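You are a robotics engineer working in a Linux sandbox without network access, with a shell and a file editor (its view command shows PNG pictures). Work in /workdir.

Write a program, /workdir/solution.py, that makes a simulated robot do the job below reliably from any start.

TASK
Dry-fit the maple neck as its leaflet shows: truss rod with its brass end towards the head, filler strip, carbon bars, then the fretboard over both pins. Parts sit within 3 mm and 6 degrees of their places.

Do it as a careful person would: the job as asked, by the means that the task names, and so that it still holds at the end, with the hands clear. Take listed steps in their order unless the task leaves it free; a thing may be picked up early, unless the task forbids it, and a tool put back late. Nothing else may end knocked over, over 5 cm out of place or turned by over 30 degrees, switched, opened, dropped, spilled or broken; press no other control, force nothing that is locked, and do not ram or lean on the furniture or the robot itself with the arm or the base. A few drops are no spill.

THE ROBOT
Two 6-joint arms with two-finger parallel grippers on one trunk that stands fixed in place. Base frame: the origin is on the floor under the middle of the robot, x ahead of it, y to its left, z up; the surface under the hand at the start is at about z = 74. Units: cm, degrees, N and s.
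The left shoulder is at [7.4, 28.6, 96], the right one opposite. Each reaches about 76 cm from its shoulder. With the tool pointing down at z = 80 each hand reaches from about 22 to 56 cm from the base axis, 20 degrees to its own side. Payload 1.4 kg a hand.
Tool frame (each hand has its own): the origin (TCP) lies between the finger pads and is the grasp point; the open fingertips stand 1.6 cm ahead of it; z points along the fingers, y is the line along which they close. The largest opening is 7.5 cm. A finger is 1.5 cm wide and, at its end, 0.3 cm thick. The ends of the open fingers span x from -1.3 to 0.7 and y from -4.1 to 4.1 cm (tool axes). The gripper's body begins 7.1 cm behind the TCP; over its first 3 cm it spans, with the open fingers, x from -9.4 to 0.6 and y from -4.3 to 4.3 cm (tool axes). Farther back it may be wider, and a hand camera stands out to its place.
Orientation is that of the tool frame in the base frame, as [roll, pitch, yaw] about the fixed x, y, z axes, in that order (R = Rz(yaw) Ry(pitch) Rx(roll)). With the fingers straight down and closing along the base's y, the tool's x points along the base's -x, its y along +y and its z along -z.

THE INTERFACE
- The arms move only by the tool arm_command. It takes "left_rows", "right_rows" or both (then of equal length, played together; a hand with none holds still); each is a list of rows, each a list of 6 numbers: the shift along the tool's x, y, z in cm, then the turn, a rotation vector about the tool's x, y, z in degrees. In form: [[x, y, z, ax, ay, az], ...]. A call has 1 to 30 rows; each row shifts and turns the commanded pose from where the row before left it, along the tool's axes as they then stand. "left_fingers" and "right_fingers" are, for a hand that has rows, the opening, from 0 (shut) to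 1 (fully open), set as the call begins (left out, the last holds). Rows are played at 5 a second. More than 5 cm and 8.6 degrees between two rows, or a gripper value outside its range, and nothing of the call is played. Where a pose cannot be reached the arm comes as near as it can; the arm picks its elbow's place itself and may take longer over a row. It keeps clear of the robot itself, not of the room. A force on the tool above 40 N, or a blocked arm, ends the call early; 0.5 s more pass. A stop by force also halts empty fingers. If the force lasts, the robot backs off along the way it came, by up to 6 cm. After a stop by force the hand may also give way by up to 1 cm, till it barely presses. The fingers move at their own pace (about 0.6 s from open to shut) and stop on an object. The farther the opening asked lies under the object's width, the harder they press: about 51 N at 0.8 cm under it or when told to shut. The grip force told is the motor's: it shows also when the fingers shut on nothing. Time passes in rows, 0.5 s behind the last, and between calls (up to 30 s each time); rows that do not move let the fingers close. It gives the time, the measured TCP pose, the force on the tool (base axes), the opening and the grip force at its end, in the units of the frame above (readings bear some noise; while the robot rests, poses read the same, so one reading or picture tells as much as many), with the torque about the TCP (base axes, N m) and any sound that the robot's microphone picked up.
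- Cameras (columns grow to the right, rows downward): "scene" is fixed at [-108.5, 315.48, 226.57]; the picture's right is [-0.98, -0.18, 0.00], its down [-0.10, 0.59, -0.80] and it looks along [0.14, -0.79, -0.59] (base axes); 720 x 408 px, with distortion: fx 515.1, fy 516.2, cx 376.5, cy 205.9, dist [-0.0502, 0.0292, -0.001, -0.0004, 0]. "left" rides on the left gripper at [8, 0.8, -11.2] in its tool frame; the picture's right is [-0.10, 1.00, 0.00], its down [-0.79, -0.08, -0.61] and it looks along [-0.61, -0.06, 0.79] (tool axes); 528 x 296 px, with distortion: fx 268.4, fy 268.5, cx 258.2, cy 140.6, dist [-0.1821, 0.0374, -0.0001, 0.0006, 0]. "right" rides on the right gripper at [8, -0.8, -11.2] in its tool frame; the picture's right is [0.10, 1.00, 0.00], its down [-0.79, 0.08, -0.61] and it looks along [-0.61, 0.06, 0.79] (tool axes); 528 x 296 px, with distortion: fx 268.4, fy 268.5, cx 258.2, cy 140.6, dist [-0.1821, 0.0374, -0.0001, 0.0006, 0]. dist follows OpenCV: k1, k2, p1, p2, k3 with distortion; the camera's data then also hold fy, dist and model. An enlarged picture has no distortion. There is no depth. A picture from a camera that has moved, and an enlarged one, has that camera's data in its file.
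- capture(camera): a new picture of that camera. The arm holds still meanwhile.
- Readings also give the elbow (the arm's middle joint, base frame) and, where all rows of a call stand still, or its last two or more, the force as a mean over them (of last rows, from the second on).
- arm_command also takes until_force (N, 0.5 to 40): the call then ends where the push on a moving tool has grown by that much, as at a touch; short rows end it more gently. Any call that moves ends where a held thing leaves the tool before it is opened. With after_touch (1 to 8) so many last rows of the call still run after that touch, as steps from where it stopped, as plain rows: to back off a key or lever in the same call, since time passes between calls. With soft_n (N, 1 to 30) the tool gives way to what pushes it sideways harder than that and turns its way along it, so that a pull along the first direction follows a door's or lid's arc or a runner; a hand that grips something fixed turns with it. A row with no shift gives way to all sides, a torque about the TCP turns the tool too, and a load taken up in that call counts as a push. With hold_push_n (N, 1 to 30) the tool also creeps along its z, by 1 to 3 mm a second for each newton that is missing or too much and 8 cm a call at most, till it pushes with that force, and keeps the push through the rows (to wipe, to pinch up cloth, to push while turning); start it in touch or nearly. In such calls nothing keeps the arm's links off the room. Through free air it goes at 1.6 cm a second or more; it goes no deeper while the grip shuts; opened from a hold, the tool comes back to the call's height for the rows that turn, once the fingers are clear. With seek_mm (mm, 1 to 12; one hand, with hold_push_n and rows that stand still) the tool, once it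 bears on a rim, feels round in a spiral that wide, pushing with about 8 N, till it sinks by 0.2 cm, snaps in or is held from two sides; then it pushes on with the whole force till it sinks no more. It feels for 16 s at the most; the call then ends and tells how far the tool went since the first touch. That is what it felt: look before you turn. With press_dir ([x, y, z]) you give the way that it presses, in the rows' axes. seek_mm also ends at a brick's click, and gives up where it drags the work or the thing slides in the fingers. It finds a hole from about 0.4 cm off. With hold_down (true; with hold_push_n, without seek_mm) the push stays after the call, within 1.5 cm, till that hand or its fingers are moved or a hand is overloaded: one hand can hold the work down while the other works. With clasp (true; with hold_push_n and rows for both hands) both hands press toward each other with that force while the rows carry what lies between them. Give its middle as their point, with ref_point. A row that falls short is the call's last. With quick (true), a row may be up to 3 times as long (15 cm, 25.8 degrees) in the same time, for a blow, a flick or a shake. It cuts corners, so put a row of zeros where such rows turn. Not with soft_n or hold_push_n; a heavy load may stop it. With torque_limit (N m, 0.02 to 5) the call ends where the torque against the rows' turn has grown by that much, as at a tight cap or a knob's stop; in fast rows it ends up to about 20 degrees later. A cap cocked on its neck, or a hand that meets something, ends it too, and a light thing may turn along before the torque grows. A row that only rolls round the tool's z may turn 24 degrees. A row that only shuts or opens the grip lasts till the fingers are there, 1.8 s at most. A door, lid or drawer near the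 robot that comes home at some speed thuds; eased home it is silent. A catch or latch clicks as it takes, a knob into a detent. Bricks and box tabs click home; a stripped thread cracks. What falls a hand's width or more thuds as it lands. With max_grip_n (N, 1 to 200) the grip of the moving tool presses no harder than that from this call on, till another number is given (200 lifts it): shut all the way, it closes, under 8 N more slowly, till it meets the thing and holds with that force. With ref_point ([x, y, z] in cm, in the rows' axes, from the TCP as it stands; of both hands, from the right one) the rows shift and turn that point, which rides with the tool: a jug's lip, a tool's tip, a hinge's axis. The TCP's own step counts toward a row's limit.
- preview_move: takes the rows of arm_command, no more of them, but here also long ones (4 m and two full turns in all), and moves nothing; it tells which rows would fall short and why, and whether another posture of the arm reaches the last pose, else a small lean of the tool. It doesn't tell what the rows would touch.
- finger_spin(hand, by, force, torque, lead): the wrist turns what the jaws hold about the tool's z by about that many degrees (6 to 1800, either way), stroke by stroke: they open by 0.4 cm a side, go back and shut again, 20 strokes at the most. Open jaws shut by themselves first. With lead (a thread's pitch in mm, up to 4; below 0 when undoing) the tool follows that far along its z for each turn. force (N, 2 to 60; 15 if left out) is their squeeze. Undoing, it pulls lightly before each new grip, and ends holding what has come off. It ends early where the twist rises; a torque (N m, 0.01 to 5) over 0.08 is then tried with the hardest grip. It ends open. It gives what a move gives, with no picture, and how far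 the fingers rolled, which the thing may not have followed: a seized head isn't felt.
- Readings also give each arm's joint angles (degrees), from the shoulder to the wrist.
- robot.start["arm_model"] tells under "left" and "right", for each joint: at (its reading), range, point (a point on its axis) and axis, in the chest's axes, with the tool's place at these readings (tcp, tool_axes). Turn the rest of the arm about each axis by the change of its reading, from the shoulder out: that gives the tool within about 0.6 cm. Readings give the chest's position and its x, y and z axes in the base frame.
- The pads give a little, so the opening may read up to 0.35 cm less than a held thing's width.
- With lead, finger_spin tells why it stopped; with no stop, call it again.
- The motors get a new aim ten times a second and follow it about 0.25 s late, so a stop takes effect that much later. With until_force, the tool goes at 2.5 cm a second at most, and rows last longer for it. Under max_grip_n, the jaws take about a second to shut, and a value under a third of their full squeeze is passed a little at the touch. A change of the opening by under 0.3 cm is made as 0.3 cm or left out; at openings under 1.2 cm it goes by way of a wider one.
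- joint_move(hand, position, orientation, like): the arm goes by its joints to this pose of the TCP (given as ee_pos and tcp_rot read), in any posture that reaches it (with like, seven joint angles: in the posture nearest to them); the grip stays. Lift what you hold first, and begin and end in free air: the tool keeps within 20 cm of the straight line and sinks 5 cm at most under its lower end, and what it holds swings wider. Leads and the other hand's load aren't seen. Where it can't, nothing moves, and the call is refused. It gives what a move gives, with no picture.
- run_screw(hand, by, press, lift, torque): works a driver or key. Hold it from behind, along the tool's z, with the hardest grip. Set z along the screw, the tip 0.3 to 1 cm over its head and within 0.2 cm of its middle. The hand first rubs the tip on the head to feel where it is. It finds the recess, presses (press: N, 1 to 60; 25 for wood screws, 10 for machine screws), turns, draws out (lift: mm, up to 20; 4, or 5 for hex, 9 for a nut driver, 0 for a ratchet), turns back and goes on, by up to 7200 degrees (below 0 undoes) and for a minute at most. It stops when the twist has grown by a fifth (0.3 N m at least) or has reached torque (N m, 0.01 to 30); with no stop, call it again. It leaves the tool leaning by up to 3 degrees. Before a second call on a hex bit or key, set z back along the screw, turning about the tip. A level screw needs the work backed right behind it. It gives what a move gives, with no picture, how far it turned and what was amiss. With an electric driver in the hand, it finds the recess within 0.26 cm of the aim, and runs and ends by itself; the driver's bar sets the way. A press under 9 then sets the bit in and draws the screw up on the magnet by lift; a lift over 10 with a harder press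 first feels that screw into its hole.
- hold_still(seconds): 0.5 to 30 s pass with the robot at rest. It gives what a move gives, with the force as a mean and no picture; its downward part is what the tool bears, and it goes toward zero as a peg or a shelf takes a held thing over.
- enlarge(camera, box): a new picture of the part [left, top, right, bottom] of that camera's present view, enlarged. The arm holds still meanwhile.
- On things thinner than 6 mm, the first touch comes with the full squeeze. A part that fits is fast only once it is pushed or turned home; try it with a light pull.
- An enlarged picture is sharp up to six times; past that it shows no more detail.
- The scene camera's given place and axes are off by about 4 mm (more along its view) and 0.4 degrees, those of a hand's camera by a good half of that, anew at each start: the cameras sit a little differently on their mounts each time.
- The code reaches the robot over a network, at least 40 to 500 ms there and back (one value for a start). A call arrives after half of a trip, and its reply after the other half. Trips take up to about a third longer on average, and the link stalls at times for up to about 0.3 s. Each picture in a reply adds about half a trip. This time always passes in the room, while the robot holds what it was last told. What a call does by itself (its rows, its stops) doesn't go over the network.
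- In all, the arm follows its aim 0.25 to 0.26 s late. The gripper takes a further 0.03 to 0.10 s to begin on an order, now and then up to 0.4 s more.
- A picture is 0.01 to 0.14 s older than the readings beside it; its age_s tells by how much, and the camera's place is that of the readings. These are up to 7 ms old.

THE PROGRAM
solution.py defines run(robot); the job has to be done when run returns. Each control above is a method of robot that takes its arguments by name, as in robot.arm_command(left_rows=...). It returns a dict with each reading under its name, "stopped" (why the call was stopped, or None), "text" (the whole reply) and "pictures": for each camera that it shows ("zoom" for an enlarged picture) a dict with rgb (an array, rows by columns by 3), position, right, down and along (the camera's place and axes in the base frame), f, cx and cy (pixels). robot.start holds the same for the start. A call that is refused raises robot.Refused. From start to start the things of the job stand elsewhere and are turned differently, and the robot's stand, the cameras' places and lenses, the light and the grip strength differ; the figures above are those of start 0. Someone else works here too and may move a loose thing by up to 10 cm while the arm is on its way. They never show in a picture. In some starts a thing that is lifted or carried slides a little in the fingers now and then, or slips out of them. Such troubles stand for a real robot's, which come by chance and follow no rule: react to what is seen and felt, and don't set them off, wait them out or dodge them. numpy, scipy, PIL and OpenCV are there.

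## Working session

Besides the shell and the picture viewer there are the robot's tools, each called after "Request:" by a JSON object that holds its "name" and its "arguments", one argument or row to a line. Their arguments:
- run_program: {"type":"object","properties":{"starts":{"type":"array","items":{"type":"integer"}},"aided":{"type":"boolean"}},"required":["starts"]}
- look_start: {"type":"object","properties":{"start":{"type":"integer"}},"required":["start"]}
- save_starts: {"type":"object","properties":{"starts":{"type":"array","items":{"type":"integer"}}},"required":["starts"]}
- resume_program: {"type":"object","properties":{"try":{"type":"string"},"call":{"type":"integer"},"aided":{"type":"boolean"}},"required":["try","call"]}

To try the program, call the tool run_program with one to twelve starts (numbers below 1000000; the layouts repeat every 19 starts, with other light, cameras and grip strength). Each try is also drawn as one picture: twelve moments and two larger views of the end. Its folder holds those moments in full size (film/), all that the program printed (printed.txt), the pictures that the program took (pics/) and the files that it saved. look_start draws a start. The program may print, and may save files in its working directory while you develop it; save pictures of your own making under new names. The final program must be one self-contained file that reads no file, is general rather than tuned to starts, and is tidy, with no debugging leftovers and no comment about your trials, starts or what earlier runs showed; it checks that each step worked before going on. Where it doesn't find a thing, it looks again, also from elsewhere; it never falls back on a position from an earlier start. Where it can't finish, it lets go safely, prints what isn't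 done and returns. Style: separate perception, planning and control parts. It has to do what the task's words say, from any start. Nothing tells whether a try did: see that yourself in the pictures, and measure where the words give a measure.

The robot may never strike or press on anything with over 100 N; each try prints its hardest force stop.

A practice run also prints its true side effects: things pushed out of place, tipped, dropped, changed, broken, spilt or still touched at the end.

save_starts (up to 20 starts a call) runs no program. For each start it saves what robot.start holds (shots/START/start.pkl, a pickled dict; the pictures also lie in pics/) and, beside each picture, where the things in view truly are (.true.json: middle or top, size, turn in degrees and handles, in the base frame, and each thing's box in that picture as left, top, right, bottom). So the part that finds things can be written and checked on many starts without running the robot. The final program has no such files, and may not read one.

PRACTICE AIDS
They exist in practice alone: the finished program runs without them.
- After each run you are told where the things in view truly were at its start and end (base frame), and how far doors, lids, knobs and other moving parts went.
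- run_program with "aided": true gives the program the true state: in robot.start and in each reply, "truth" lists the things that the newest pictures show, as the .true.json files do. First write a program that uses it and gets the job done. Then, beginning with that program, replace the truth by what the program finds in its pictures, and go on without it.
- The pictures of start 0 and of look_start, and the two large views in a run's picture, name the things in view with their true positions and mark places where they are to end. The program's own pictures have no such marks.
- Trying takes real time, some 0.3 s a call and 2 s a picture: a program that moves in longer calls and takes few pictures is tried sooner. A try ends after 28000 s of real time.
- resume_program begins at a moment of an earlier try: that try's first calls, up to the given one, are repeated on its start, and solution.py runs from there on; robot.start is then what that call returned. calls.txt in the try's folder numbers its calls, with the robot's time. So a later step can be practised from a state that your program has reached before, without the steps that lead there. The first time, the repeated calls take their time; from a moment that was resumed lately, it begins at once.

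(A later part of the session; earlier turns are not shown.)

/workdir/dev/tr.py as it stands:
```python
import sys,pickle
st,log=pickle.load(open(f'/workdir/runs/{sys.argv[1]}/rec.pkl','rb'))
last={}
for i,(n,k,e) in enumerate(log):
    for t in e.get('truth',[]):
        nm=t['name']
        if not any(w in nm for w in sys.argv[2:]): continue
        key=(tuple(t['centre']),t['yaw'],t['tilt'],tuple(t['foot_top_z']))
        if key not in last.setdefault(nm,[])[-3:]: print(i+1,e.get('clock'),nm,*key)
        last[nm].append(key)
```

Request:
{"name": "run_program", "arguments": {
  "starts": [0,1,4,5],
  "aided": true
}}

```text
start 0: the program ran to its end; ended at 145 s after 103 calls; force stops 0; side effects: none; picture: runs/013_start0/film.png
truly, at the start (base frame, cm): truss rod middle [30.7, -10.5, 75.7], turned -96.0 degrees; mahogany filler strip middle [24.7, -9.8, 75.5], turned -96.0 degrees; carbon bar middle [27.7, -10.3, 75.7], turned -96.0 degrees; carbon bar middle [33.6, -11.7, 75.7], turned -96.0 degrees; slotted fretboard middle [56.1, 0.8, 75.5], turned -87.0 degrees; strip rest middle [29.2, -10.0, 74.7], turned -96.0 degrees; tuner bushing middle [26.5, 35.5, 75.6], turned -5.0 degrees; fretboard rest middle [56.1, 0.8, 74.6], turned -87.0 degrees; tuner bushing middle [26.5, 38.7, 75.6], turned -22.0 degrees; tuner bushing middle [26.5, 41.9, 75.6], turned -39.0 degrees; bushing block middle [26.5, 43.5, 74.8], turned -90.0 degrees; slotted bone nut middle [31.8, 43.5, 74.5], turned -86.0 degrees
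truly, at the end (base frame, cm): truss rod middle [44.0, -1.1, 76.3], turned -90.0 degrees; mahogany filler strip middle [44.0, 0.1, 77.1], turned -90.0 degrees; carbon bar middle [27.4, -10.3, 75.7], turned -96.0 degrees; carbon bar middle [33.3, -11.7, 75.7], turned -96.0 degrees; slotted fretboard middle [56.1, 0.8, 75.5], turned -87.0 degrees; strip rest middle [28.9, -10.1, 74.7], turned -96.0 degrees; tuner bushing middle [26.5, 35.5, 75.6], turned -5.0 degrees; tuner bushing middle [26.5, 38.7, 75.6], turned -22.0 degrees; fretboard rest middle [56.1, 0.8, 74.6], turned -87.0 degrees; tuner bushing middle [26.5, 41.9, 75.6], turned -39.0 degrees; bushing block middle [26.5, 43.5, 74.8], turned -90.0 degrees; slotted bone nut middle [31.8, 43.5, 74.5], turned -86.0 degrees
[ 12.5] truss rod right [31.34 -9.86 76.13] grip [ 0.1  -0.    1.23] [0. 6. 0.]
[ 31.4] truss rod in hand 0.51 [ 0.13 -0.02 -0.07] [ 0.66  0.07 -0.  ]
[ 42.6] hover sW [ 0.41  0.07  0.5   0.4  -0.04  0.91  0.4  -0.14  1.32]
[ 45.0] dip sW [ 0.51 -0.04 -0.94  0.45 -0.05  0.65  0.39 -0.06  2.25]
[ 47.2] slid sW [-0.1  -0.05 -0.81 -0.14 -0.07  0.39 -0.17 -0.09  1.6 ]
[ 52.3] sunk -0.46 sW [-0.13 -0.02 -0.81 -0.14  0.05 -0.53 -0.14  0.12 -0.25]
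[ 63.2] flush [True, True]
[ 69.5] filler strip right [25.5  -9.26 75.8 ] grip [ 0.22 -0.    1.38] [ 0. 10.  0.]
[ 97.3] filler strip in hand 0.48 [-0.04  0.01 -0.05] [-0.08  0.26 -0.13]
[113.9] hover ss [ 0.48 -0.    0.59  0.47 -0.02  1.13  0.46 -0.04  1.67]
[116.4] dip ss [ 0.35 -0.03 -0.32  0.29  0.02  1.2   0.23  0.07  2.72]
[118.3] slid ss [ 0.09  0.07 -0.62  0.01  0.13  1.19 -0.07  0.2   2.99]
[123.9] sunk -0.18 ss [-0.1   0.15 -0.5  -0.1   0.02 -0.26 -0.1  -0.11 -0.02]
[134.9] flush [True, True]
[141.3] first carbon bar left [ 34.32 -10.72  76.14] grip [-0.21 -0.    1.26] [  0. -10.   0.]
[145.0] EXC Trouble('the left arm has no free way') [('main', 63), ('job', 4), ('run', 1616), ('fit', 1597), ('run', 1335), ('travel', 1115)]
real 226 sim 145.0 at 01:42:45

start 1: the program ran to its end; ended at 112 s after 66 calls; force stops 0; side effects: none; picture: runs/013_start1/film.png
truly, at the start (base frame, cm): truss rod middle [31.2, -19.8, 75.7], turned -137.0 degrees; mahogany filler strip middle [27.1, -15.4, 75.5], turned -137.0 degrees; carbon bar middle [29.1, -17.7, 75.7], turned -137.0 degrees; carbon bar middle [32.6, -22.6, 75.7], turned -137.0 degrees; slotted fretboard middle [44.4, -41.7, 75.5], turned -135.0 degrees; fretboard rest middle [44.4, -41.7, 74.6], turned -135.0 degrees; strip rest middle [30.4, -18.5, 74.7], turned -137.0 degrees; neck leaflet middle [57.5, -50.6, 87.3], turned -134.0 degrees; tuner bushing middle [50.9, 6.4, 75.6], turned -50.0 degrees; tuner bushing middle [53.2, 8.6, 75.6], turned -67.0 degrees; tuner bushing middle [55.4, 10.9, 75.6], turned -84.0 degrees; bushing block middle [56.6, 12.0, 74.8], turned -135.0 degrees; tuner bushing middle [57.7, 13.2, 75.6], turned -101.0 degrees; slotted bone nut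 middle [60.3, 8.3, 74.5], turned -131.0 degrees; tuner bushing middle [60.0, 15.4, 75.6], turned -118.0 degrees
truly, at the end (base frame, cm): mahogany filler strip middle [27.0, -15.4, 75.5], turned -136.0 degrees; carbon bar middle [29.0, -17.6, 75.7], turned -136.0 degrees; carbon bar middle [32.6, -22.5, 75.7], turned -136.0 degrees; slotted fretboard middle [44.4, -41.7, 75.5], turned -135.0 degrees; tuner bushing middle [50.9, 6.4, 75.6], turned -50.0 degrees; tuner bushing middle [53.2, 8.6, 75.6], turned -67.0 degrees; strip rest middle [30.3, -18.4, 74.7], turned -136.0 degrees; bushing block middle [56.6, 12.0, 74.8], turned -135.0 degrees
[ 18.2] truss rod right [ 30.83 -19.4   76.15] grip [-0.1  0.   1.2] [-0. -2.  0.]
[ 40.1] truss rod in hand 0.52 [-0.05 -0.03  0.03] [ 0.28 -4.91  0.4 ]
[ 51.4] hover sW [ 0.39 -0.27  0.49  0.39 -0.2   0.81  0.39 -0.13  1.14]
[ 55.1] hover sW [ 0.34 -0.12  0.8   0.34 -0.01  1.14  0.33  0.09  1.47]
[ 58.9] dip sW [ 0.29 -0.01 -0.13  0.22 -0.18  1.53  0.16 -0.35  3.19]
[ 64.2] sway sW [ 0.44  0.12 -0.36  0.35  0.07  1.6   0.26  0.03  3.55]
[ 67.3] slid ss [-0.06  0.15 -0.49 -0.18 -0.01  1.85 -0.31 -0.16  4.19]
[ 73.9] sunk -0.49 ss [-0.07  0.13 -0.73 -0.08  0.02 -0.38 -0.08 -0.08 -0.03]
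[ 85.9] flush [True, True]
[ 95.1] filler strip right [32.97 -9.24 75.79] grip [-0.1   0.    1.32] [-0. -2.  0.]
[110.7] EXC Trouble('the filler strip is no longer where it was') [('main', 63), ('job', 4), ('run', 1616), ('fit', 1597), ('run', 1342)]
real 165 sim 110.7 at 01:41:43

start 4: the program ran to its end; ended at 238 s after 165 calls; force stops 0; side effects: none; picture: runs/013_start4/film.png
truly, at the start (base frame, cm): truss rod middle [39.5, -3.1, 75.7], turned -40.0 degrees; mahogany filler strip middle [35.6, -7.7, 75.5], turned -40.0 degrees; carbon bar middle [37.6, -5.5, 75.7], turned -40.0 degrees; carbon bar middle [42.0, -1.4, 75.7], turned -40.0 degrees; slotted fretboard middle [46.4, 25.9, 75.5], turned -48.0 degrees; strip rest middle [38.2, -4.1, 74.7], turned -40.0 degrees; fretboard rest middle [46.4, 25.9, 74.6], turned -48.0 degrees; neck leaflet middle [61.3, 33.3, 87.3], turned -44.0 degrees
truly, at the end (base frame, cm): truss rod middle [38.9, 16.2, 76.3], turned -45.0 degrees; mahogany filler strip middle [38.2, 16.9, 77.1], turned -45.0 degrees; carbon bar middle [37.6, -5.5, 75.7], turned -40.0 degrees; carbon bar middle [42.0, -1.4, 75.7], turned -40.0 degrees; slotted fretboard middle [46.4, 25.9, 75.5], turned -48.0 degrees; strip rest middle [38.2, -4.1, 74.7], turned -40.0 degrees; fretboard rest middle [46.4, 25.9, 74.6], turned -48.0 degrees; neck leaflet middle [61.3, 33.3, 87.3], turned -44.0 degrees
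[ 20.4] truss rod left [37.96 -3.72 76.15] grip [-0.1  -0.    1.23] [ 0. -6.  0.]
[ 45.7] truss rod in hand 0.51 [ 0.08  0.01 -0.13] [0.04 0.03 0.21]
[ 55.3] hover sW [ 0.32 -0.03  0.46  0.32 -0.04  0.84  0.31 -0.05  1.23]
[ 58.2] dip sW [ 0.21 -0.11 -0.21  0.19 -0.04  0.67  0.18  0.02  1.55]
[ 60.8] slid sW [-0.23 -0.   -0.41 -0.27  0.06  0.82 -0.3   0.11  2.04]
[ 65.8] sunk -0.67 sW [-0.23 -0.08 -0.8  -0.24 -0.02 -0.62 -0.24  0.03 -0.45]
[ 75.4] flush [True, True]
[ 85.0] filler strip left [34.79 -7.98 75.79] grip [-0.11 -0.    1.35] [ 0. -6.  0.]
[108.9] filler strip in hand 0.48 [0.23 0.02 0.02] [ 0.27  0.01 -0.09]
[121.2] hover sW [-0.23 -0.02  0.55 -0.23 -0.02  1.14 -0.22 -0.02  1.73]
[124.3] dip ss [-0.61  0.02 -0.39 -0.55 -0.07  1.2  -0.48 -0.15  2.78]
[127.4] slid ss [-0.62  0.03 -0.43 -0.55 -0.08  1.19 -0.49 -0.19  2.82]
[132.8] sunk -0.22 ss [-0.26  0.15 -0.66 -0.26 -0.   -0.23 -0.25 -0.15  0.21]
[138.5] sunk -0.22 ss [-0.22  0.15 -0.59 -0.22  0.01 -0.24 -0.22 -0.13  0.12]
[144.5] sunk -0.22 ss [-0.18  0.11 -0.47 -0.18  0.01 -0.23 -0.17 -0.09  0.02]
[150.6] sunk -0.22 ss [-0.17  0.1  -0.38 -0.17  0.   -0.22 -0.17 -0.09 -0.07]
[153.3] lifted sW [-1.08  0.34  1.25 -1.07 -0.04  1.5  -1.07 -0.41  1.76]
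[156.0] hover sW [-1.17  0.26  0.28 -1.16 -0.01  0.76 -1.16 -0.28  1.24]
[159.3] hover sW [-1.09 -0.12  0.33 -1.08 -0.35  0.76 -1.08 -0.57  1.18]
[162.6] hover sW [-0.99 -0.35  0.65 -0.99 -0.56  0.87 -0.99 -0.77  1.09]
[165.9] hover sW [-0.44 -0.11  1.06 -0.44 -0.49  1.04 -0.43 -0.87  1.01]
[169.6] dip ss [-0.25 -0.01 -0.19 -0.23 -0.33  0.75 -0.2  -0.65  1.69]
[173.9] sway ss [-0.35 -0.04 -0.26 -0.32 -0.01  0.79 -0.29  0.02  1.85]
[176.8] slid ss [-0.35 -0.03 -0.24 -0.32 -0.01  0.81 -0.29  0.01  1.86]
[182.1] sunk -0.19 ss [ 0.08 -0.04 -0.2   0.08  0.03 -0.1   0.08  0.1  -0.01]
[187.9] sunk -0.19 ss [ 0.13 -0.06 -0.13  0.13  0.01 -0.18  0.13  0.08 -0.24]
[197.7] flush [True, True]
[207.6] first carbon bar left [41.02 -1.52 76.17] grip [-0.1  -0.    1.23] [ 0. -6.  0.]
[237.8] EXC Trouble('the fingers did not get to the first carbon bar') [('main', 63), ('job', 4), ('run', 1616), ('fit', 1597), ('run', 1346), ('reach_down', 1375)]
real 402 sim 237.8 at 01:45:41

start 5: the program ran to its end; ended at 225 s after 164 calls; force stops 0; side effects: core filler is still touched; picture: runs/013_start5/film.png
truly, at the start (base frame, cm): truss rod middle [40.7, -17.2, 75.7], turned -83.0 degrees; mahogany filler strip middle [34.7, -17.9, 75.5], turned -83.0 degrees; carbon bar middle [37.7, -17.6, 75.7], turned -83.0 degrees; carbon bar middle [43.8, -17.6, 75.7], turned -83.0 degrees; slotted fretboard middle [65.0, -15.0, 75.5], turned -91.0 degrees; strip rest middle [39.2, -17.0, 74.7], turned -83.0 degrees; tuner bushing middle [36.5, 25.5, 75.6], turned -5.0 degrees; tuner bushing middle [36.5, 28.7, 75.6], turned -22.0 degrees; tuner bushing middle [36.5, 31.9, 75.6], turned -39.0 degrees; fretboard rest middle [65.0, -15.0, 74.6], turned -91.0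 degrees; bushing block middle [36.5, 33.5, 74.8], turned -90.0 degrees; tuner bushing middle [36.5, 35.1, 75.6], turned -56.0 degrees; slotted bone nut middle [41.8, 33.5, 74.5], turned -86.0 degrees
truly, at the end (base frame, cm): mahogany filler strip middle [53.9, -10.0, 80.1], turned -89.0 degrees; carbon bar middle [37.5, -17.6, 75.7], turned -83.0 degrees; carbon bar middle [43.5, -17.7, 75.7], turned -83.0 degrees; slotted fretboard middle [65.0, -15.0, 75.5], turned -91.0 degrees; fretboard rest middle [65.0, -15.0, 74.6], turned -91.0 degrees; strip rest middle [38.9, -17.0, 74.7], turned -83.0 degrees; neck leaflet middle [80.8, -14.6, 87.3], turned -90.0 degrees; bushing block middle [36.5, 33.5, 74.8], turned -90.0 degrees
5.7] hover sW [0.23 0.09 0.26 0.22 0.13 0.85 0.21 0.17 1.43]
[ 47.7] dip sW [ 0.54  0.02 -0.56  0.52 -0.15  0.41  0.49 -0.32  1.38]
[ 49.9] slid ss [-0.    0.05 -0.88 -0.03 -0.06  0.13 -0.05 -0.17  1.15]
[ 55.4] sunk -0.57 ss [-0.14 -0.03 -0.62 -0.14  0.04 -0.45 -0.14  0.11 -0.27]
[ 67.8] flush [True, True]
[ 74.3] filler strip right [ 35.57 -18.13  75.8 ] grip [ 0.32 -0.    1.36] [ 0. 10.  0.]
[109.8] filler strip in hand 0.46 [ 0.02 -0.   -0.02] [ 0.23  0.1  -0.19]
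[127.6] hover sW [0.43 0.08 0.64 0.43 0.08 1.14 0.42 0.09 1.63]
[129.9] dip sW [ 0.38  0.14  0.06  0.36  0.02  0.92  0.34 -0.09  1.78]
[134.1] sway ss [ 0.42 -0.12 -0.61  0.39 -0.06  0.48  0.36 -0.    1.56]
[136.2] slid ss [-0.03 -0.09 -0.6  -0.05 -0.07  0.33 -0.07 -0.06  1.26]
[141.8] sunk -0.23 ss [ 0.3  -0.   -0.48  0.3   0.08 -0.09  0.29  0.16  0.3 ]
[147.4] sunk -0.23 sW [ 0.15  0.05 -0.15  0.15  0.07 -0.23  0.15  0.08 -0.3 ]
[153.4] sunk -0.23 sW [-0.38  0.09  0.04 -0.38  0.05 -0.24 -0.38  0.01 -0.52]
[156.4] lifted sW [-0.41  0.37  2.06 -0.41  0.21  1.83 -0.42  0.05  1.6 ]
[159.4] hover sW [0.35 0.45 0.93 0.35 0.37 1.36 0.34 0.3  1.78]
[163.3] hover sW [0.39 0.3  0.53 0.39 0.2  0.98 0.38 0.11 1.42]
[167.1] hover sW [0.41 0.28 0.57 0.41 0.2  1.02 0.4  0.13 1.47]
[170.9] hover sW [ 0.46  0.03  0.32  0.46 -0.04  0.79  0.45 -0.1   1.26]
[172.9] dip ss [ 0.32  0.01 -0.47  0.3   0.03  0.51  0.27  0.06  1.48]
[174.8] slid ss [ 0.05  0.04 -0.65  0.02 -0.03  0.45 -0.01 -0.1   1.55]
[180.4] sunk -0.22 ss [ 0.18  0.09 -0.47  0.18  0.05 -0.23  0.18  0.02  0.  ]
[186.2] sunk -0.22 sW [ 0.05  0.17 -0.08  0.05  0.06 -0.22  0.05 -0.04 -0.37]
[192.2] sunk -0.22 sW [-0.31  0.19 -0.04 -0.31  0.03 -0.23 -0.31 -0.13 -0.41]
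[195.2] lifted sW [-0.26  0.25  1.96 -0.26  0.06  1.83 -0.27 -0.12  1.7 ]
[198.4] hover sW [0.49 0.12 0.14 0.48 0.08 0.73 0.47 0.04 1.32]
[202.3] hover sW [0.3  0.17 0.9  0.3  0.23 1.33 0.29 0.29 1.75]
[206.1] hover sW [ 0.47  0.09  0.11  0.46  0.04  0.61  0.46 -0.01  1.11]
[209.9] hover sW [0.3  0.17 0.88 0.3  0.19 1.26 0.3  0.21 1.65]
[212.4] dip sW [ 0.23 -0.06 -0.1   0.22 -0.2   0.65  0.2  -0.34  1.39]
[216.6] sway sW [ 0.19 -0.05 -0.11  0.18 -0.01  0.64  0.16  0.03  1.38]
[221.7] sway sW [ 0.01 -0.25 -0.13 -0.   -0.15  0.43 -0.01 -0.04  0.98]
[224.5] lifted sW [ 0.12 -0.31  1.82  0.11 -0.14  2.42  0.1   0.03  3.01]
[224.5] EXC Trouble('the filler strip did not go into its channel') [('main', 63), ('job', 4), ('run', 1616), ('fit', 1600), ('run', 1479)]
real 402 sim 224.5 at 01:45:41
```

```bash
cd /workdir && python3 dev/tr.py 013_start4 filler | tail -28; grep -a "go l\|sunk\|slid\|dip\|hover\|lifted\|sway\|miss\|brass\|rims\|candid" runs/013_start4/log.txt | cut -c1-190 | tail -75; grep -a -n "pic" runs/013_start4/log.txt | sed -n 44,66p | cut -c1-150
```

```text
1 2.0 mahogany filler strip (35.6, -7.7, 75.5) -40.0 0 (75.2, 75.8)
76 108.9 mahogany filler strip (35.5, -7.7, 81.1) -40.0 1 (80.6, 81.6)
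77 None mahogany filler strip (35.5, -7.7, 81.3) -40.0 0 (80.9, 81.7)
81 112.8 mahogany filler strip (38.0, 17.0, 82.3) -45.0 2 (81.4, 83.2)
85 None mahogany filler strip (38.0, 17.1, 82.3) -45.0 2 (81.4, 83.2)
86 121.2 mahogany filler strip (38.0, 17.1, 78.9) -45.0 2 (78.0, 79.8)
89 124.3 mahogany filler strip (37.7, 17.3, 78.9) -45.0 7 (77.0, 80.8)
95 132.8 mahogany filler strip (38.0, 17.1, 77.5) -45.0 2 (76.8, 78.2)
98 138.5 mahogany filler strip (38.0, 17.2, 77.5) -45.0 2 (76.9, 78.1)
101 144.5 mahogany filler strip (38.0, 17.2, 77.5) -45.0 2 (77.0, 78.0)
104 150.6 mahogany filler strip (38.0, 17.2, 77.5) -45.0 2 (77.1, 78.0)
107 153.3 mahogany filler strip (37.4, 17.7, 79.2) -44.0 7 (78.6, 79.8)
110 156.0 mahogany filler strip (37.3, 17.8, 78.5) -44.0 9 (77.7, 79.3)
113 159.3 mahogany filler strip (37.2, 17.5, 78.5) -44.0 9 (77.7, 79.3)
115 None mahogany filler strip (37.1, 17.5, 78.5) -44.0 9 (77.7, 79.3)
116 162.6 mahogany filler strip (37.1, 17.3, 78.6) -44.0 8 (78.0, 79.2)
119 165.9 mahogany filler strip (37.5, 17.0, 78.8) -44.0 7 (78.4, 79.1)
122 169.6 mahogany filler strip (37.8, 16.9, 78.5) -44.0 4 (77.2, 79.7)
125 173.9 mahogany filler strip (37.9, 17.1, 78.5) -45.0 6 (77.1, 79.8)
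131 182.1 mahogany filler strip (38.2, 16.9, 77.6) -45.0 4 (77.2, 78.0)
134 187.9 mahogany filler strip (38.2, 16.9, 77.5) -45.0 4 (77.2, 77.9)
137 189.8 mahogany filler strip (38.2, 16.9, 77.1) -45.0 0 (76.8, 77.4)
   go l 49s #36 [39.5 15.2 84. ] dq [-20.4 -27.4  44.5 -18.2  -3.2 -24.5] eq [ 0.   0.7 -0.1  0.2 -0.1 -0.3] e [-0.14  0.02 -0.39] F [3.9, -2.7, -1.8] gap 0.51
   go l 55s #41 [39.3 15.2 80.8] dq [-0.1  2.2  4.2 -7.4  0.1 -0.2] eq [-0.1  0.4 -0.1  0.1 -0.2 -0.2] e [-0.08  0.05 -0.21] F [0.9, 1.1, 1.4] gap 0.51
[ 55.3] hover sW [ 0.32 -0.03  0.46  0.32 -0.04  0.84  0.31 -0.05  1.23]
   go l 58s #44 [39.4 15.7 80.6] dq [-2.8 -0.4  0.1 -0.2 -5.5 -2. ] eq [ 0.2  0.4  0.4  0.   0.2 -0.1] e [-0.39  0.11 -0.39] F [-3.1, -0.1, 0.1] gap 0.51
[ 58.2] dip sW [ 0.21 -0.11 -0.21  0.19 -0.04  0.67  0.18  0.02  1.55]
   go l 61s #47 [39.2 16.3 80.6] dq [-3.2 -0.4 -0.4  1.3 -5.5 -2.4] eq [ 0.2  0.4  0.5 -0.3  0.1 -0.3] e [-0.34  0.05 -0.43] F [-2.4, -0.1, 0.4] gap 0.51
[ 60.8] slid sW [-0.23 -0.   -0.41 -0.27  0.06  0.82 -0.3   0.11  2.04]
   go l 66s #50 [39.1 15.8 79.2] dq [ 2.4  2.2 -0.5 -1.6  5.1  2.5] eq [ 0.1 -0.   0.4 -0.1 -0.1 -0.3] e [-0.27  0.05 -0.16] F [-0.4, 1.2, 1.4] gap 0.51
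[ 65.8] sunk -0.67 sW [-0.23 -0.08 -0.8  -0.24 -0.02 -0.62 -0.24  0.03 -0.45]
   go l 70s #54 [38.7 15.6 85.1] dq [-0.  -6.4 -5.6 11.9 -0.1 -0. ] eq [ 0.1  0.2  0.2 -0.1 -0.1  0.1] e [-0.13 -0.05 -0.19] F [0.5, 0.2, -2.4] gap 1.51
[ 72.1] rims [np.float64(1.0), np.float64(1.0)]
   go l 75s #57 [25.2 31.8 87.2] dq [-26.8 -41.7  41.5   6.2  -6.2 -73.4] eq [-0.1 -0.4 -0.3  0.4 -0.  -0.4] e [0.1  0.01 0.23] F [2.8, -1.0, -0.1] gap 7.5
[ 75.4] rims [np.float64(1.0), np.float64(1.0)]
   go l 82s #60 [20.2  8.5 96.7] dq [ 48.4  10.6 -29.2  17.6  10.2 183.8] eq [ 0.2  0.2 -0.1  0.2  0.2  0. ] e [-0.06  0.01 -0.08] F [-0.7, 1.4, -1.6] gap 7.5
[ 85.0] candidates [(np.float64(22.1), array([34.7, -7.8])), (np.float64(11.6), array([27.7, -8.4]))]
   go l 94s #65 [35.2 -9.1 83.8] dq [  8.3  62.8 -61.8  -7.8   6.3 -76.1] eq [-0.  -0.3  0.1  0.1  0.1 -0.2] e [0.01 0.06 0.19] F [-4.3, 6.2, -0.9] gap 7.5
   go l 102s #70 [35.  -9.1 79. ] dq [ 0.   2.4  6.  -8.4 -0.2  0.4] eq [ 0.1 -0.5  1.1 -0.6  0.1  0.2] e [-0.15  0.11 -0.07] F [-3.1, 6.4, 0.4] gap 2.52
[101.9] grasp miss [-0.21  0.08  1.38]
   go l 104s #72 [35.2 -9.2 77.7] dq [-0.   1.7  0.  -1.8 -0.  -0.2] eq [-0.2 -0.1 -0.   0.  -0.1 -0.3] e [0.16 0.07 0.09] F [-1.5, 3.3, 0.7] gap 2.52
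[104.1] grasp miss [0.06 0.14 0.05]
   go l 109s #76 [35.3 -9.2 83.4] dq [-0.  -3.7 -6.8 10.4 -0.1  0. ] eq [ 0.1  0.7 -0.7  0.2 -0.3 -0.3] e [-0.1  -0.12 -0.32] F [8.0, -10.1, -1.5] gap 0.48
   go l 113s #81 [38.4 16.4 84.2] dq [-27.6 -32.5  54.1 -20.   -2.4 -32. ] eq [ 0.2  0.5 -0.7  0.3 -0.2 -0. ] e [ 0.11 -0.25 -0.03] F [5.1, -2.9, -0.4] gap 0.48
   go l 121s #86 [38.2 16.3 80.7] dq [-0.4  3.4  4.  -7.4 -0.3 -0.1] eq [ 0.2  0.3 -0.6  0.5  0.2  0.1] e [ 0.08 -0.11  0.04] F [0.9, 1.0, 1.2] gap 0.48
[121.2] hover sW [-0.23 -0.02  0.55 -0.23 -0.02  1.14 -0.22 -0.02  1.73]
   go l 124s #89 [37.9 16.2 80.8] dq [ 3.8 -0.3  0.6 -0.2  7.9  3. ] eq [-0.4  0.5 -0.4  0.4 -1.1 -0.4] e [-0.05 -0.01 -0.21] F [1.1, 0.2, 1.2] gap 0.48
[124.3] dip ss [-0.61  0.02 -0.39 -0.55 -0.07  1.2  -0.48 -0.15  2.78]
   go l 127s #92 [37.9 16.2 80.8] dq [ 4.4 -0.5  0.4 -1.3  8.5  3.2] eq [-4.4  0.5 -0.3  1.3 -8.5 -3.2] e [-0.33  0.78 -0.83] F [0.8, 0.0, 0.8] gap 0.48
[127.4] slid ss [-0.62  0.03 -0.43 -0.55 -0.08  1.19 -0.49 -0.19  2.82]
   go l 133s #95 [38.2 16.4 79.4] dq [ 1.6 -0.5  3.6 -7.8  2.8  0.9] eq [-3.9  0.9 -1.1  2.7 -7.7 -2.5] e [-0.45  0.7  -0.57] F [-0.4, -0.5, 2.0] gap 0.48
[132.8] sunk -0.22 ss [-0.26  0.15 -0.66 -0.26 -0.   -0.23 -0.25 -0.15  0.21]
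   go l 138s #98 [38.2 16.4 79.3] dq [ 3.9 -0.7  1.4 -3.9  7.5  2.6] eq [-4.2  0.7 -1.3  3.8 -8.  -2.6] e [-0.62  0.93 -0.4 ] F [0.9, -1.2, 7.0] gap 0.48
[138.5] sunk -0.22 ss [-0.22  0.15 -0.59 -0.22  0.01 -0.24 -0.22 -0.13  0.12]
   go l 144s #101 [38.2 16.4 79.3] dq [ 4.2 -0.6  1.7 -4.9  7.7  2.7] eq [-4.1  0.4 -1.4  4.5 -7.7 -2.7] e [-0.74  1.02 -0.17] F [-0.5, 0.2, 6.8] gap 0.48
[144.5] sunk -0.22 ss [-0.18  0.11 -0.47 -0.18  0.01 -0.23 -0.17 -0.09  0.02]
   go l 151s #104 [38.2 16.4 79.3] dq [ 4.1 -0.3  1.9 -5.7  7.5  2.7] eq [-4.2  0.  -1.4  5.1 -7.5 -2.7] e [-0.81  1.19  0.05] F [0.1, -0.1, 8.5] gap 0.48
[150.6] sunk -0.22 ss [-0.17  0.1  -0.38 -0.17  0.   -0.22 -0.17 -0.09 -0.07]
   go l 153s #107 [37.8 17.4 81. ] dq [ 0.  -3.1 -2.   5.1 -0.1 -0. ] eq [-4.6  2.2 -1.5  2.9 -7.8 -3.2] e [-0.38  0.98 -0.83] F [-1.0, -1.2, -2.0] gap 0.48
[153.3] lifted sW [-1.08  0.34  1.25 -1.07 -0.04  1.5  -1.07 -0.41  1.76]
   go l 156s #110 [37.8 17.3 80.1] dq [ 3.4  0.5  0.4 -2.5  5.8  1.9] eq [-4.4  1.9 -1.6  3.1 -7.9 -3.2] e [-0.38  0.8  -0.58] F [-0.2, 0.5, 1.5] gap 0.48
[156.0] hover sW [-1.17  0.26  0.28 -1.16 -0.01  0.76 -1.16 -0.28  1.24]
   go l 159s #113 [37.5 17.  80.1] dq [ 4.4 -1.8  1.6 -3.1  7.8  3.2] eq [-3.6  1.3 -0.8  2.3 -7.2 -2.5] e [-0.58  0.52 -0.5 ] F [1.1, 1.8, 1.1] gap 0.48
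[159.3] hover sW [-1.09 -0.12  0.33 -1.08 -0.35  0.76 -1.08 -0.57  1.18]
   go l 163s #116 [37.4 16.8 80.2] dq [ 3.5 -1.3  0.7 -2.2  7.   2.4] eq [-2.9  0.4  0.3  1.2 -6.5 -1.8] e [-0.71  0.29 -0.37] F [0.5, 0.7, 0.6] gap 0.48
[162.6] hover sW [-0.99 -0.35  0.65 -0.99 -0.56  0.87 -0.99 -0.77  1.09]
   go l 166s #119 [37.8 16.4 80.4] dq [ 2.8 -0.4 -0.3 -1.2  6.5  1.8] eq [-2.4  0.3 -0.2  0.7 -6.  -1. ] e [-0.29 -0.08 -0.16] F [-0.9, 0.5, 0.7] gap 0.48
[165.9] hover sW [-0.44 -0.11  1.06 -0.44 -0.49  1.04 -0.43 -0.87  1.01]
   go l 170s #122 [38.  15.9 80.4] dq [ 7.1 -0.3  0.2 -1.5 16.3  4. ] eq [-1.8  0.3  0.5 -0.4 -5.5  0.1] e [-0.5  -0.27 -0.68] F [3.4, -0.4, 0.1] gap 0.48
[169.6] dip ss [-0.25 -0.01 -0.19 -0.23 -0.33  0.75 -0.2  -0.65  1.69]
   go l 174s #125 [38.1 16.1 80.4] dq [ 2.3 -0.3 -0.5  0.3  7.2 -0.7] eq [-1.8  0.2  0.8 -0.7 -5.4  0. ] e [-0.54 -0.2  -0.78] F [2.6, -1.2, -1.5] gap 0.48
[173.9] sway ss [-0.35 -0.04 -0.26 -0.32 -0.01  0.79 -0.29  0.02  1.85]
   go l 177s #128 [38.1 16.1 80.4] dq [ 5.2 -0.2 -0.8  0.2 11.9  2.5] eq [ -5.1   0.2   0.8  -0.2 -11.9  -2.6] e [-0.63  0.38 -1.37] F [2.4, -0.3, -1.6] gap 0.48
[176.8] slid ss [-0.35 -0.03 -0.24 -0.32 -0.01  0.81 -0.29  0.01  1.86]
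   go l 182s #131 [38.4 16.1 79.5] dq [ 3.9 -0.2  2.1 -5.   9.3  1.7] eq [ -4.9   0.1   0.2   0.6 -11.6  -2.4] e [-0.55  0.23 -0.96] F [0.2, -0.1, -0.2] gap 0.48
[182.1] sunk -0.19 ss [ 0.08 -0.04 -0.2   0.08  0.03 -0.1   0.08  0.1  -0.01]
   go l 188s #134 [38.4 16.1 79.5] dq [ 4.8  0.1  0.5 -1.7 11.5  2.4] eq [ -4.7  -0.3   0.1   0.9 -11.5  -2.4] e [-0.51  0.13 -0.72] F [2.4, -2.0, 2.0] gap 0.48
[187.9] sunk -0.19 ss [ 0.13 -0.06 -0.13  0.13  0.01 -0.18  0.13  0.08 -0.24]
   go l 193s #138 [39.1 17.2 84.6] dq [-0.1 -6.9 -5.5 12.5 -0.  -0. ] eq [ -6.7   2.9  -2.6   2.2 -11.6  -4.7] e [ 0.57  0.98 -0.95] F [0.0, -0.9, -1.5] gap 1.48
[194.2] rims [np.float64(1.0), np.float64(1.0)]
   go l 198s #141 [26.7 34.4 86.1] dq [-24.6 -41.5  37.8  10.4  -5.3 -71.5] eq [-10.7  16.1  -9.1   4.8  -4.2 -12.5] e [ 1.53  2.55 -1.55] F [2.4, -0.3, -0.3] gap 7.46
[197.7] rims [np.float64(1.0), np.float64(1.0)]
   go l 204s #144 [22.9 12.3 99. ] dq [ 59.1  -5.5 -19.2  11.5  14.2 196.2] eq [-18.    1.3  -3.1   5.2 -11.8 -18.1] e [2.75 3.79 2.16] F [-0.2, 0.5, -0.7] gap 7.46
[207.6] candidates [(np.float64(25.3), array([36.7, -5.8])), (np.float64(26.7), array([40.9, -1.5])), (np.float64(2.7), array([48.5, -2.7])), (np.float64(10.7), array([46.9, 18.7]))]
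   go l 216s #149 [41.9 -2.  86. ] dq [ 16.4  60.3 -56.2 -14.2  17.1 -68. ] eq [ -4.4  -4.3   3.4  -0.8 -12.   -1.9] e [-0.07  0.52  2.09] F [-6.3, 5.1, -1.1] gap 7.46
   go l 224s #154 [40.1 -3.2 81.4] dq [ 4.5  6.6  2.7 -7.5 11.9  1.7] eq [ -2.4  -5.3   5.5  -1.5 -11.7  -0.6] e [-1.5 -0.4  2.1] F [-3.1, 3.4, 0.9] gap 2.4
[223.5] grasp miss [-0.84 -1.82  3.79]
   go l 226s #156 [39.6 -3.7 80. ] dq [ 2.2  6.5 -4.4 -0.9 11.9  0.7] eq [ -1.2  -5.5   5.8  -1.7 -11.1   0.3] e [-2.14 -1.06  2.12] F [0.6, 0.1, 1.7] gap 2.4
[225.7] grasp miss [-0.85 -2.44  2.37]
   go l 229s #158 [39.2 -3.9 79.9] dq [ 1.2  5.5 -5.8  1.7 11.1 -0.3] eq [ -0.5  -5.2   5.5  -1.3 -10.4   0.2] e [-2.46 -1.24  1.99] F [0.7, 0.7, 0.1] gap 2.4
[228.7] grasp miss [-1.01 -2.82  2.26]
   go l 232s #160 [39.1 -3.9 79.8] dq [ 0.6  5.3 -5.5  1.3 10.4 -0.1] eq [-0.1 -5.1  5.2 -0.8 -9.4 -0.1] e [-2.6  -1.23  1.94] F [-0.4, 1.9, 1.8] gap 2.4
[231.8] grasp miss [-1.18 -2.91  2.19]
   go l 235s #162 [39.2 -3.9 79.6] dq [ 0.   5.1 -5.3  0.8  9.5  0. ] eq [ 0.1 -4.4  4.5 -0.2 -9.  -0.1] e [-2.59 -1.2   1.71] F [0.9, 0.5, 0.9] gap 2.4
[234.8] grasp miss [-1.12 -2.77  1.97]
   go l 238s #164 [39.3 -3.8 79.1] dq [-0.1  4.4 -4.5  0.2  9.   0.1] eq [ 0.2 -3.6  4.  -0.3 -8.2  0.1] e [-2.42 -1.15  1.27] F [-0.3, 1.5, 0.4] gap 2.4
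[237.8] grasp miss [-1.1  -2.6   1.47]
97:   pic 44 l z2.2 fill 55/1.00
98:   pic 45 r z1.0 fill 93/0.98 |stri [-0.24  0.08 -0.07] [-0.49  0.08  0.02]
99:   pic 46 l z1.0 neck 124/0.90 fill 23/0.98
100:   pic 47 r z4.0 fill 100/1.00/1.00
105:   pic 48 r z1.0 neck 176/0.96 fill 94/0.87/0.71
106:   pic 49 l z1.0 neck 92/0.99 fill 24/1.00
107:   pic 50 r z2.7 neck 278/0.96 fill 139/1.00/1.00
110:   pic 51 l z2.2 neck 216/1.00 fill 56/1.00
111:   pic 52 r z2.3 neck 238/0.93 fill 150/0.99/0.95
114:   pic 53 l z2.2 neck 219/1.00 fill 56/1.00
115:   pic 54 r z2.3 neck 264/0.94 fill 120/1.00
118:   pic 55 l z2.2 neck 218/1.00 fill 57/1.00
119:   pic 56 r z2.3 neck 265/0.94 fill 120/1.00
122:   pic 57 l z2.2 neck 218/1.00 fill 56/0.99
123:   pic 58 r z2.3 neck 280/0.94 fill 83/1.00
126:   pic 59 l z2.2 neck 220/1.00 fill 56/1.00
127:   pic 60 r z2.3 neck 280/0.94 fill 85/1.00
130:   pic 61 l z2.2 neck 220/1.00 fill 56/1.00
131:   pic 62 r z2.3 neck 277/0.94 fill 85/1.00
134:   pic 63 l z2.2 neck 221/1.00 fill 56/1.00
135:   pic 64 r z2.3 neck 274/0.94 fill 85/1.00
138:   pic 65 l z2.2 neck 217/1.00 fill 56/1.00
139:   pic 66 r z2.3 neck 262/1.00 fill 150/0.98/0.97 |stri [0.05 0.   0.  ] [ 0.16 -0.35  0.06]
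```

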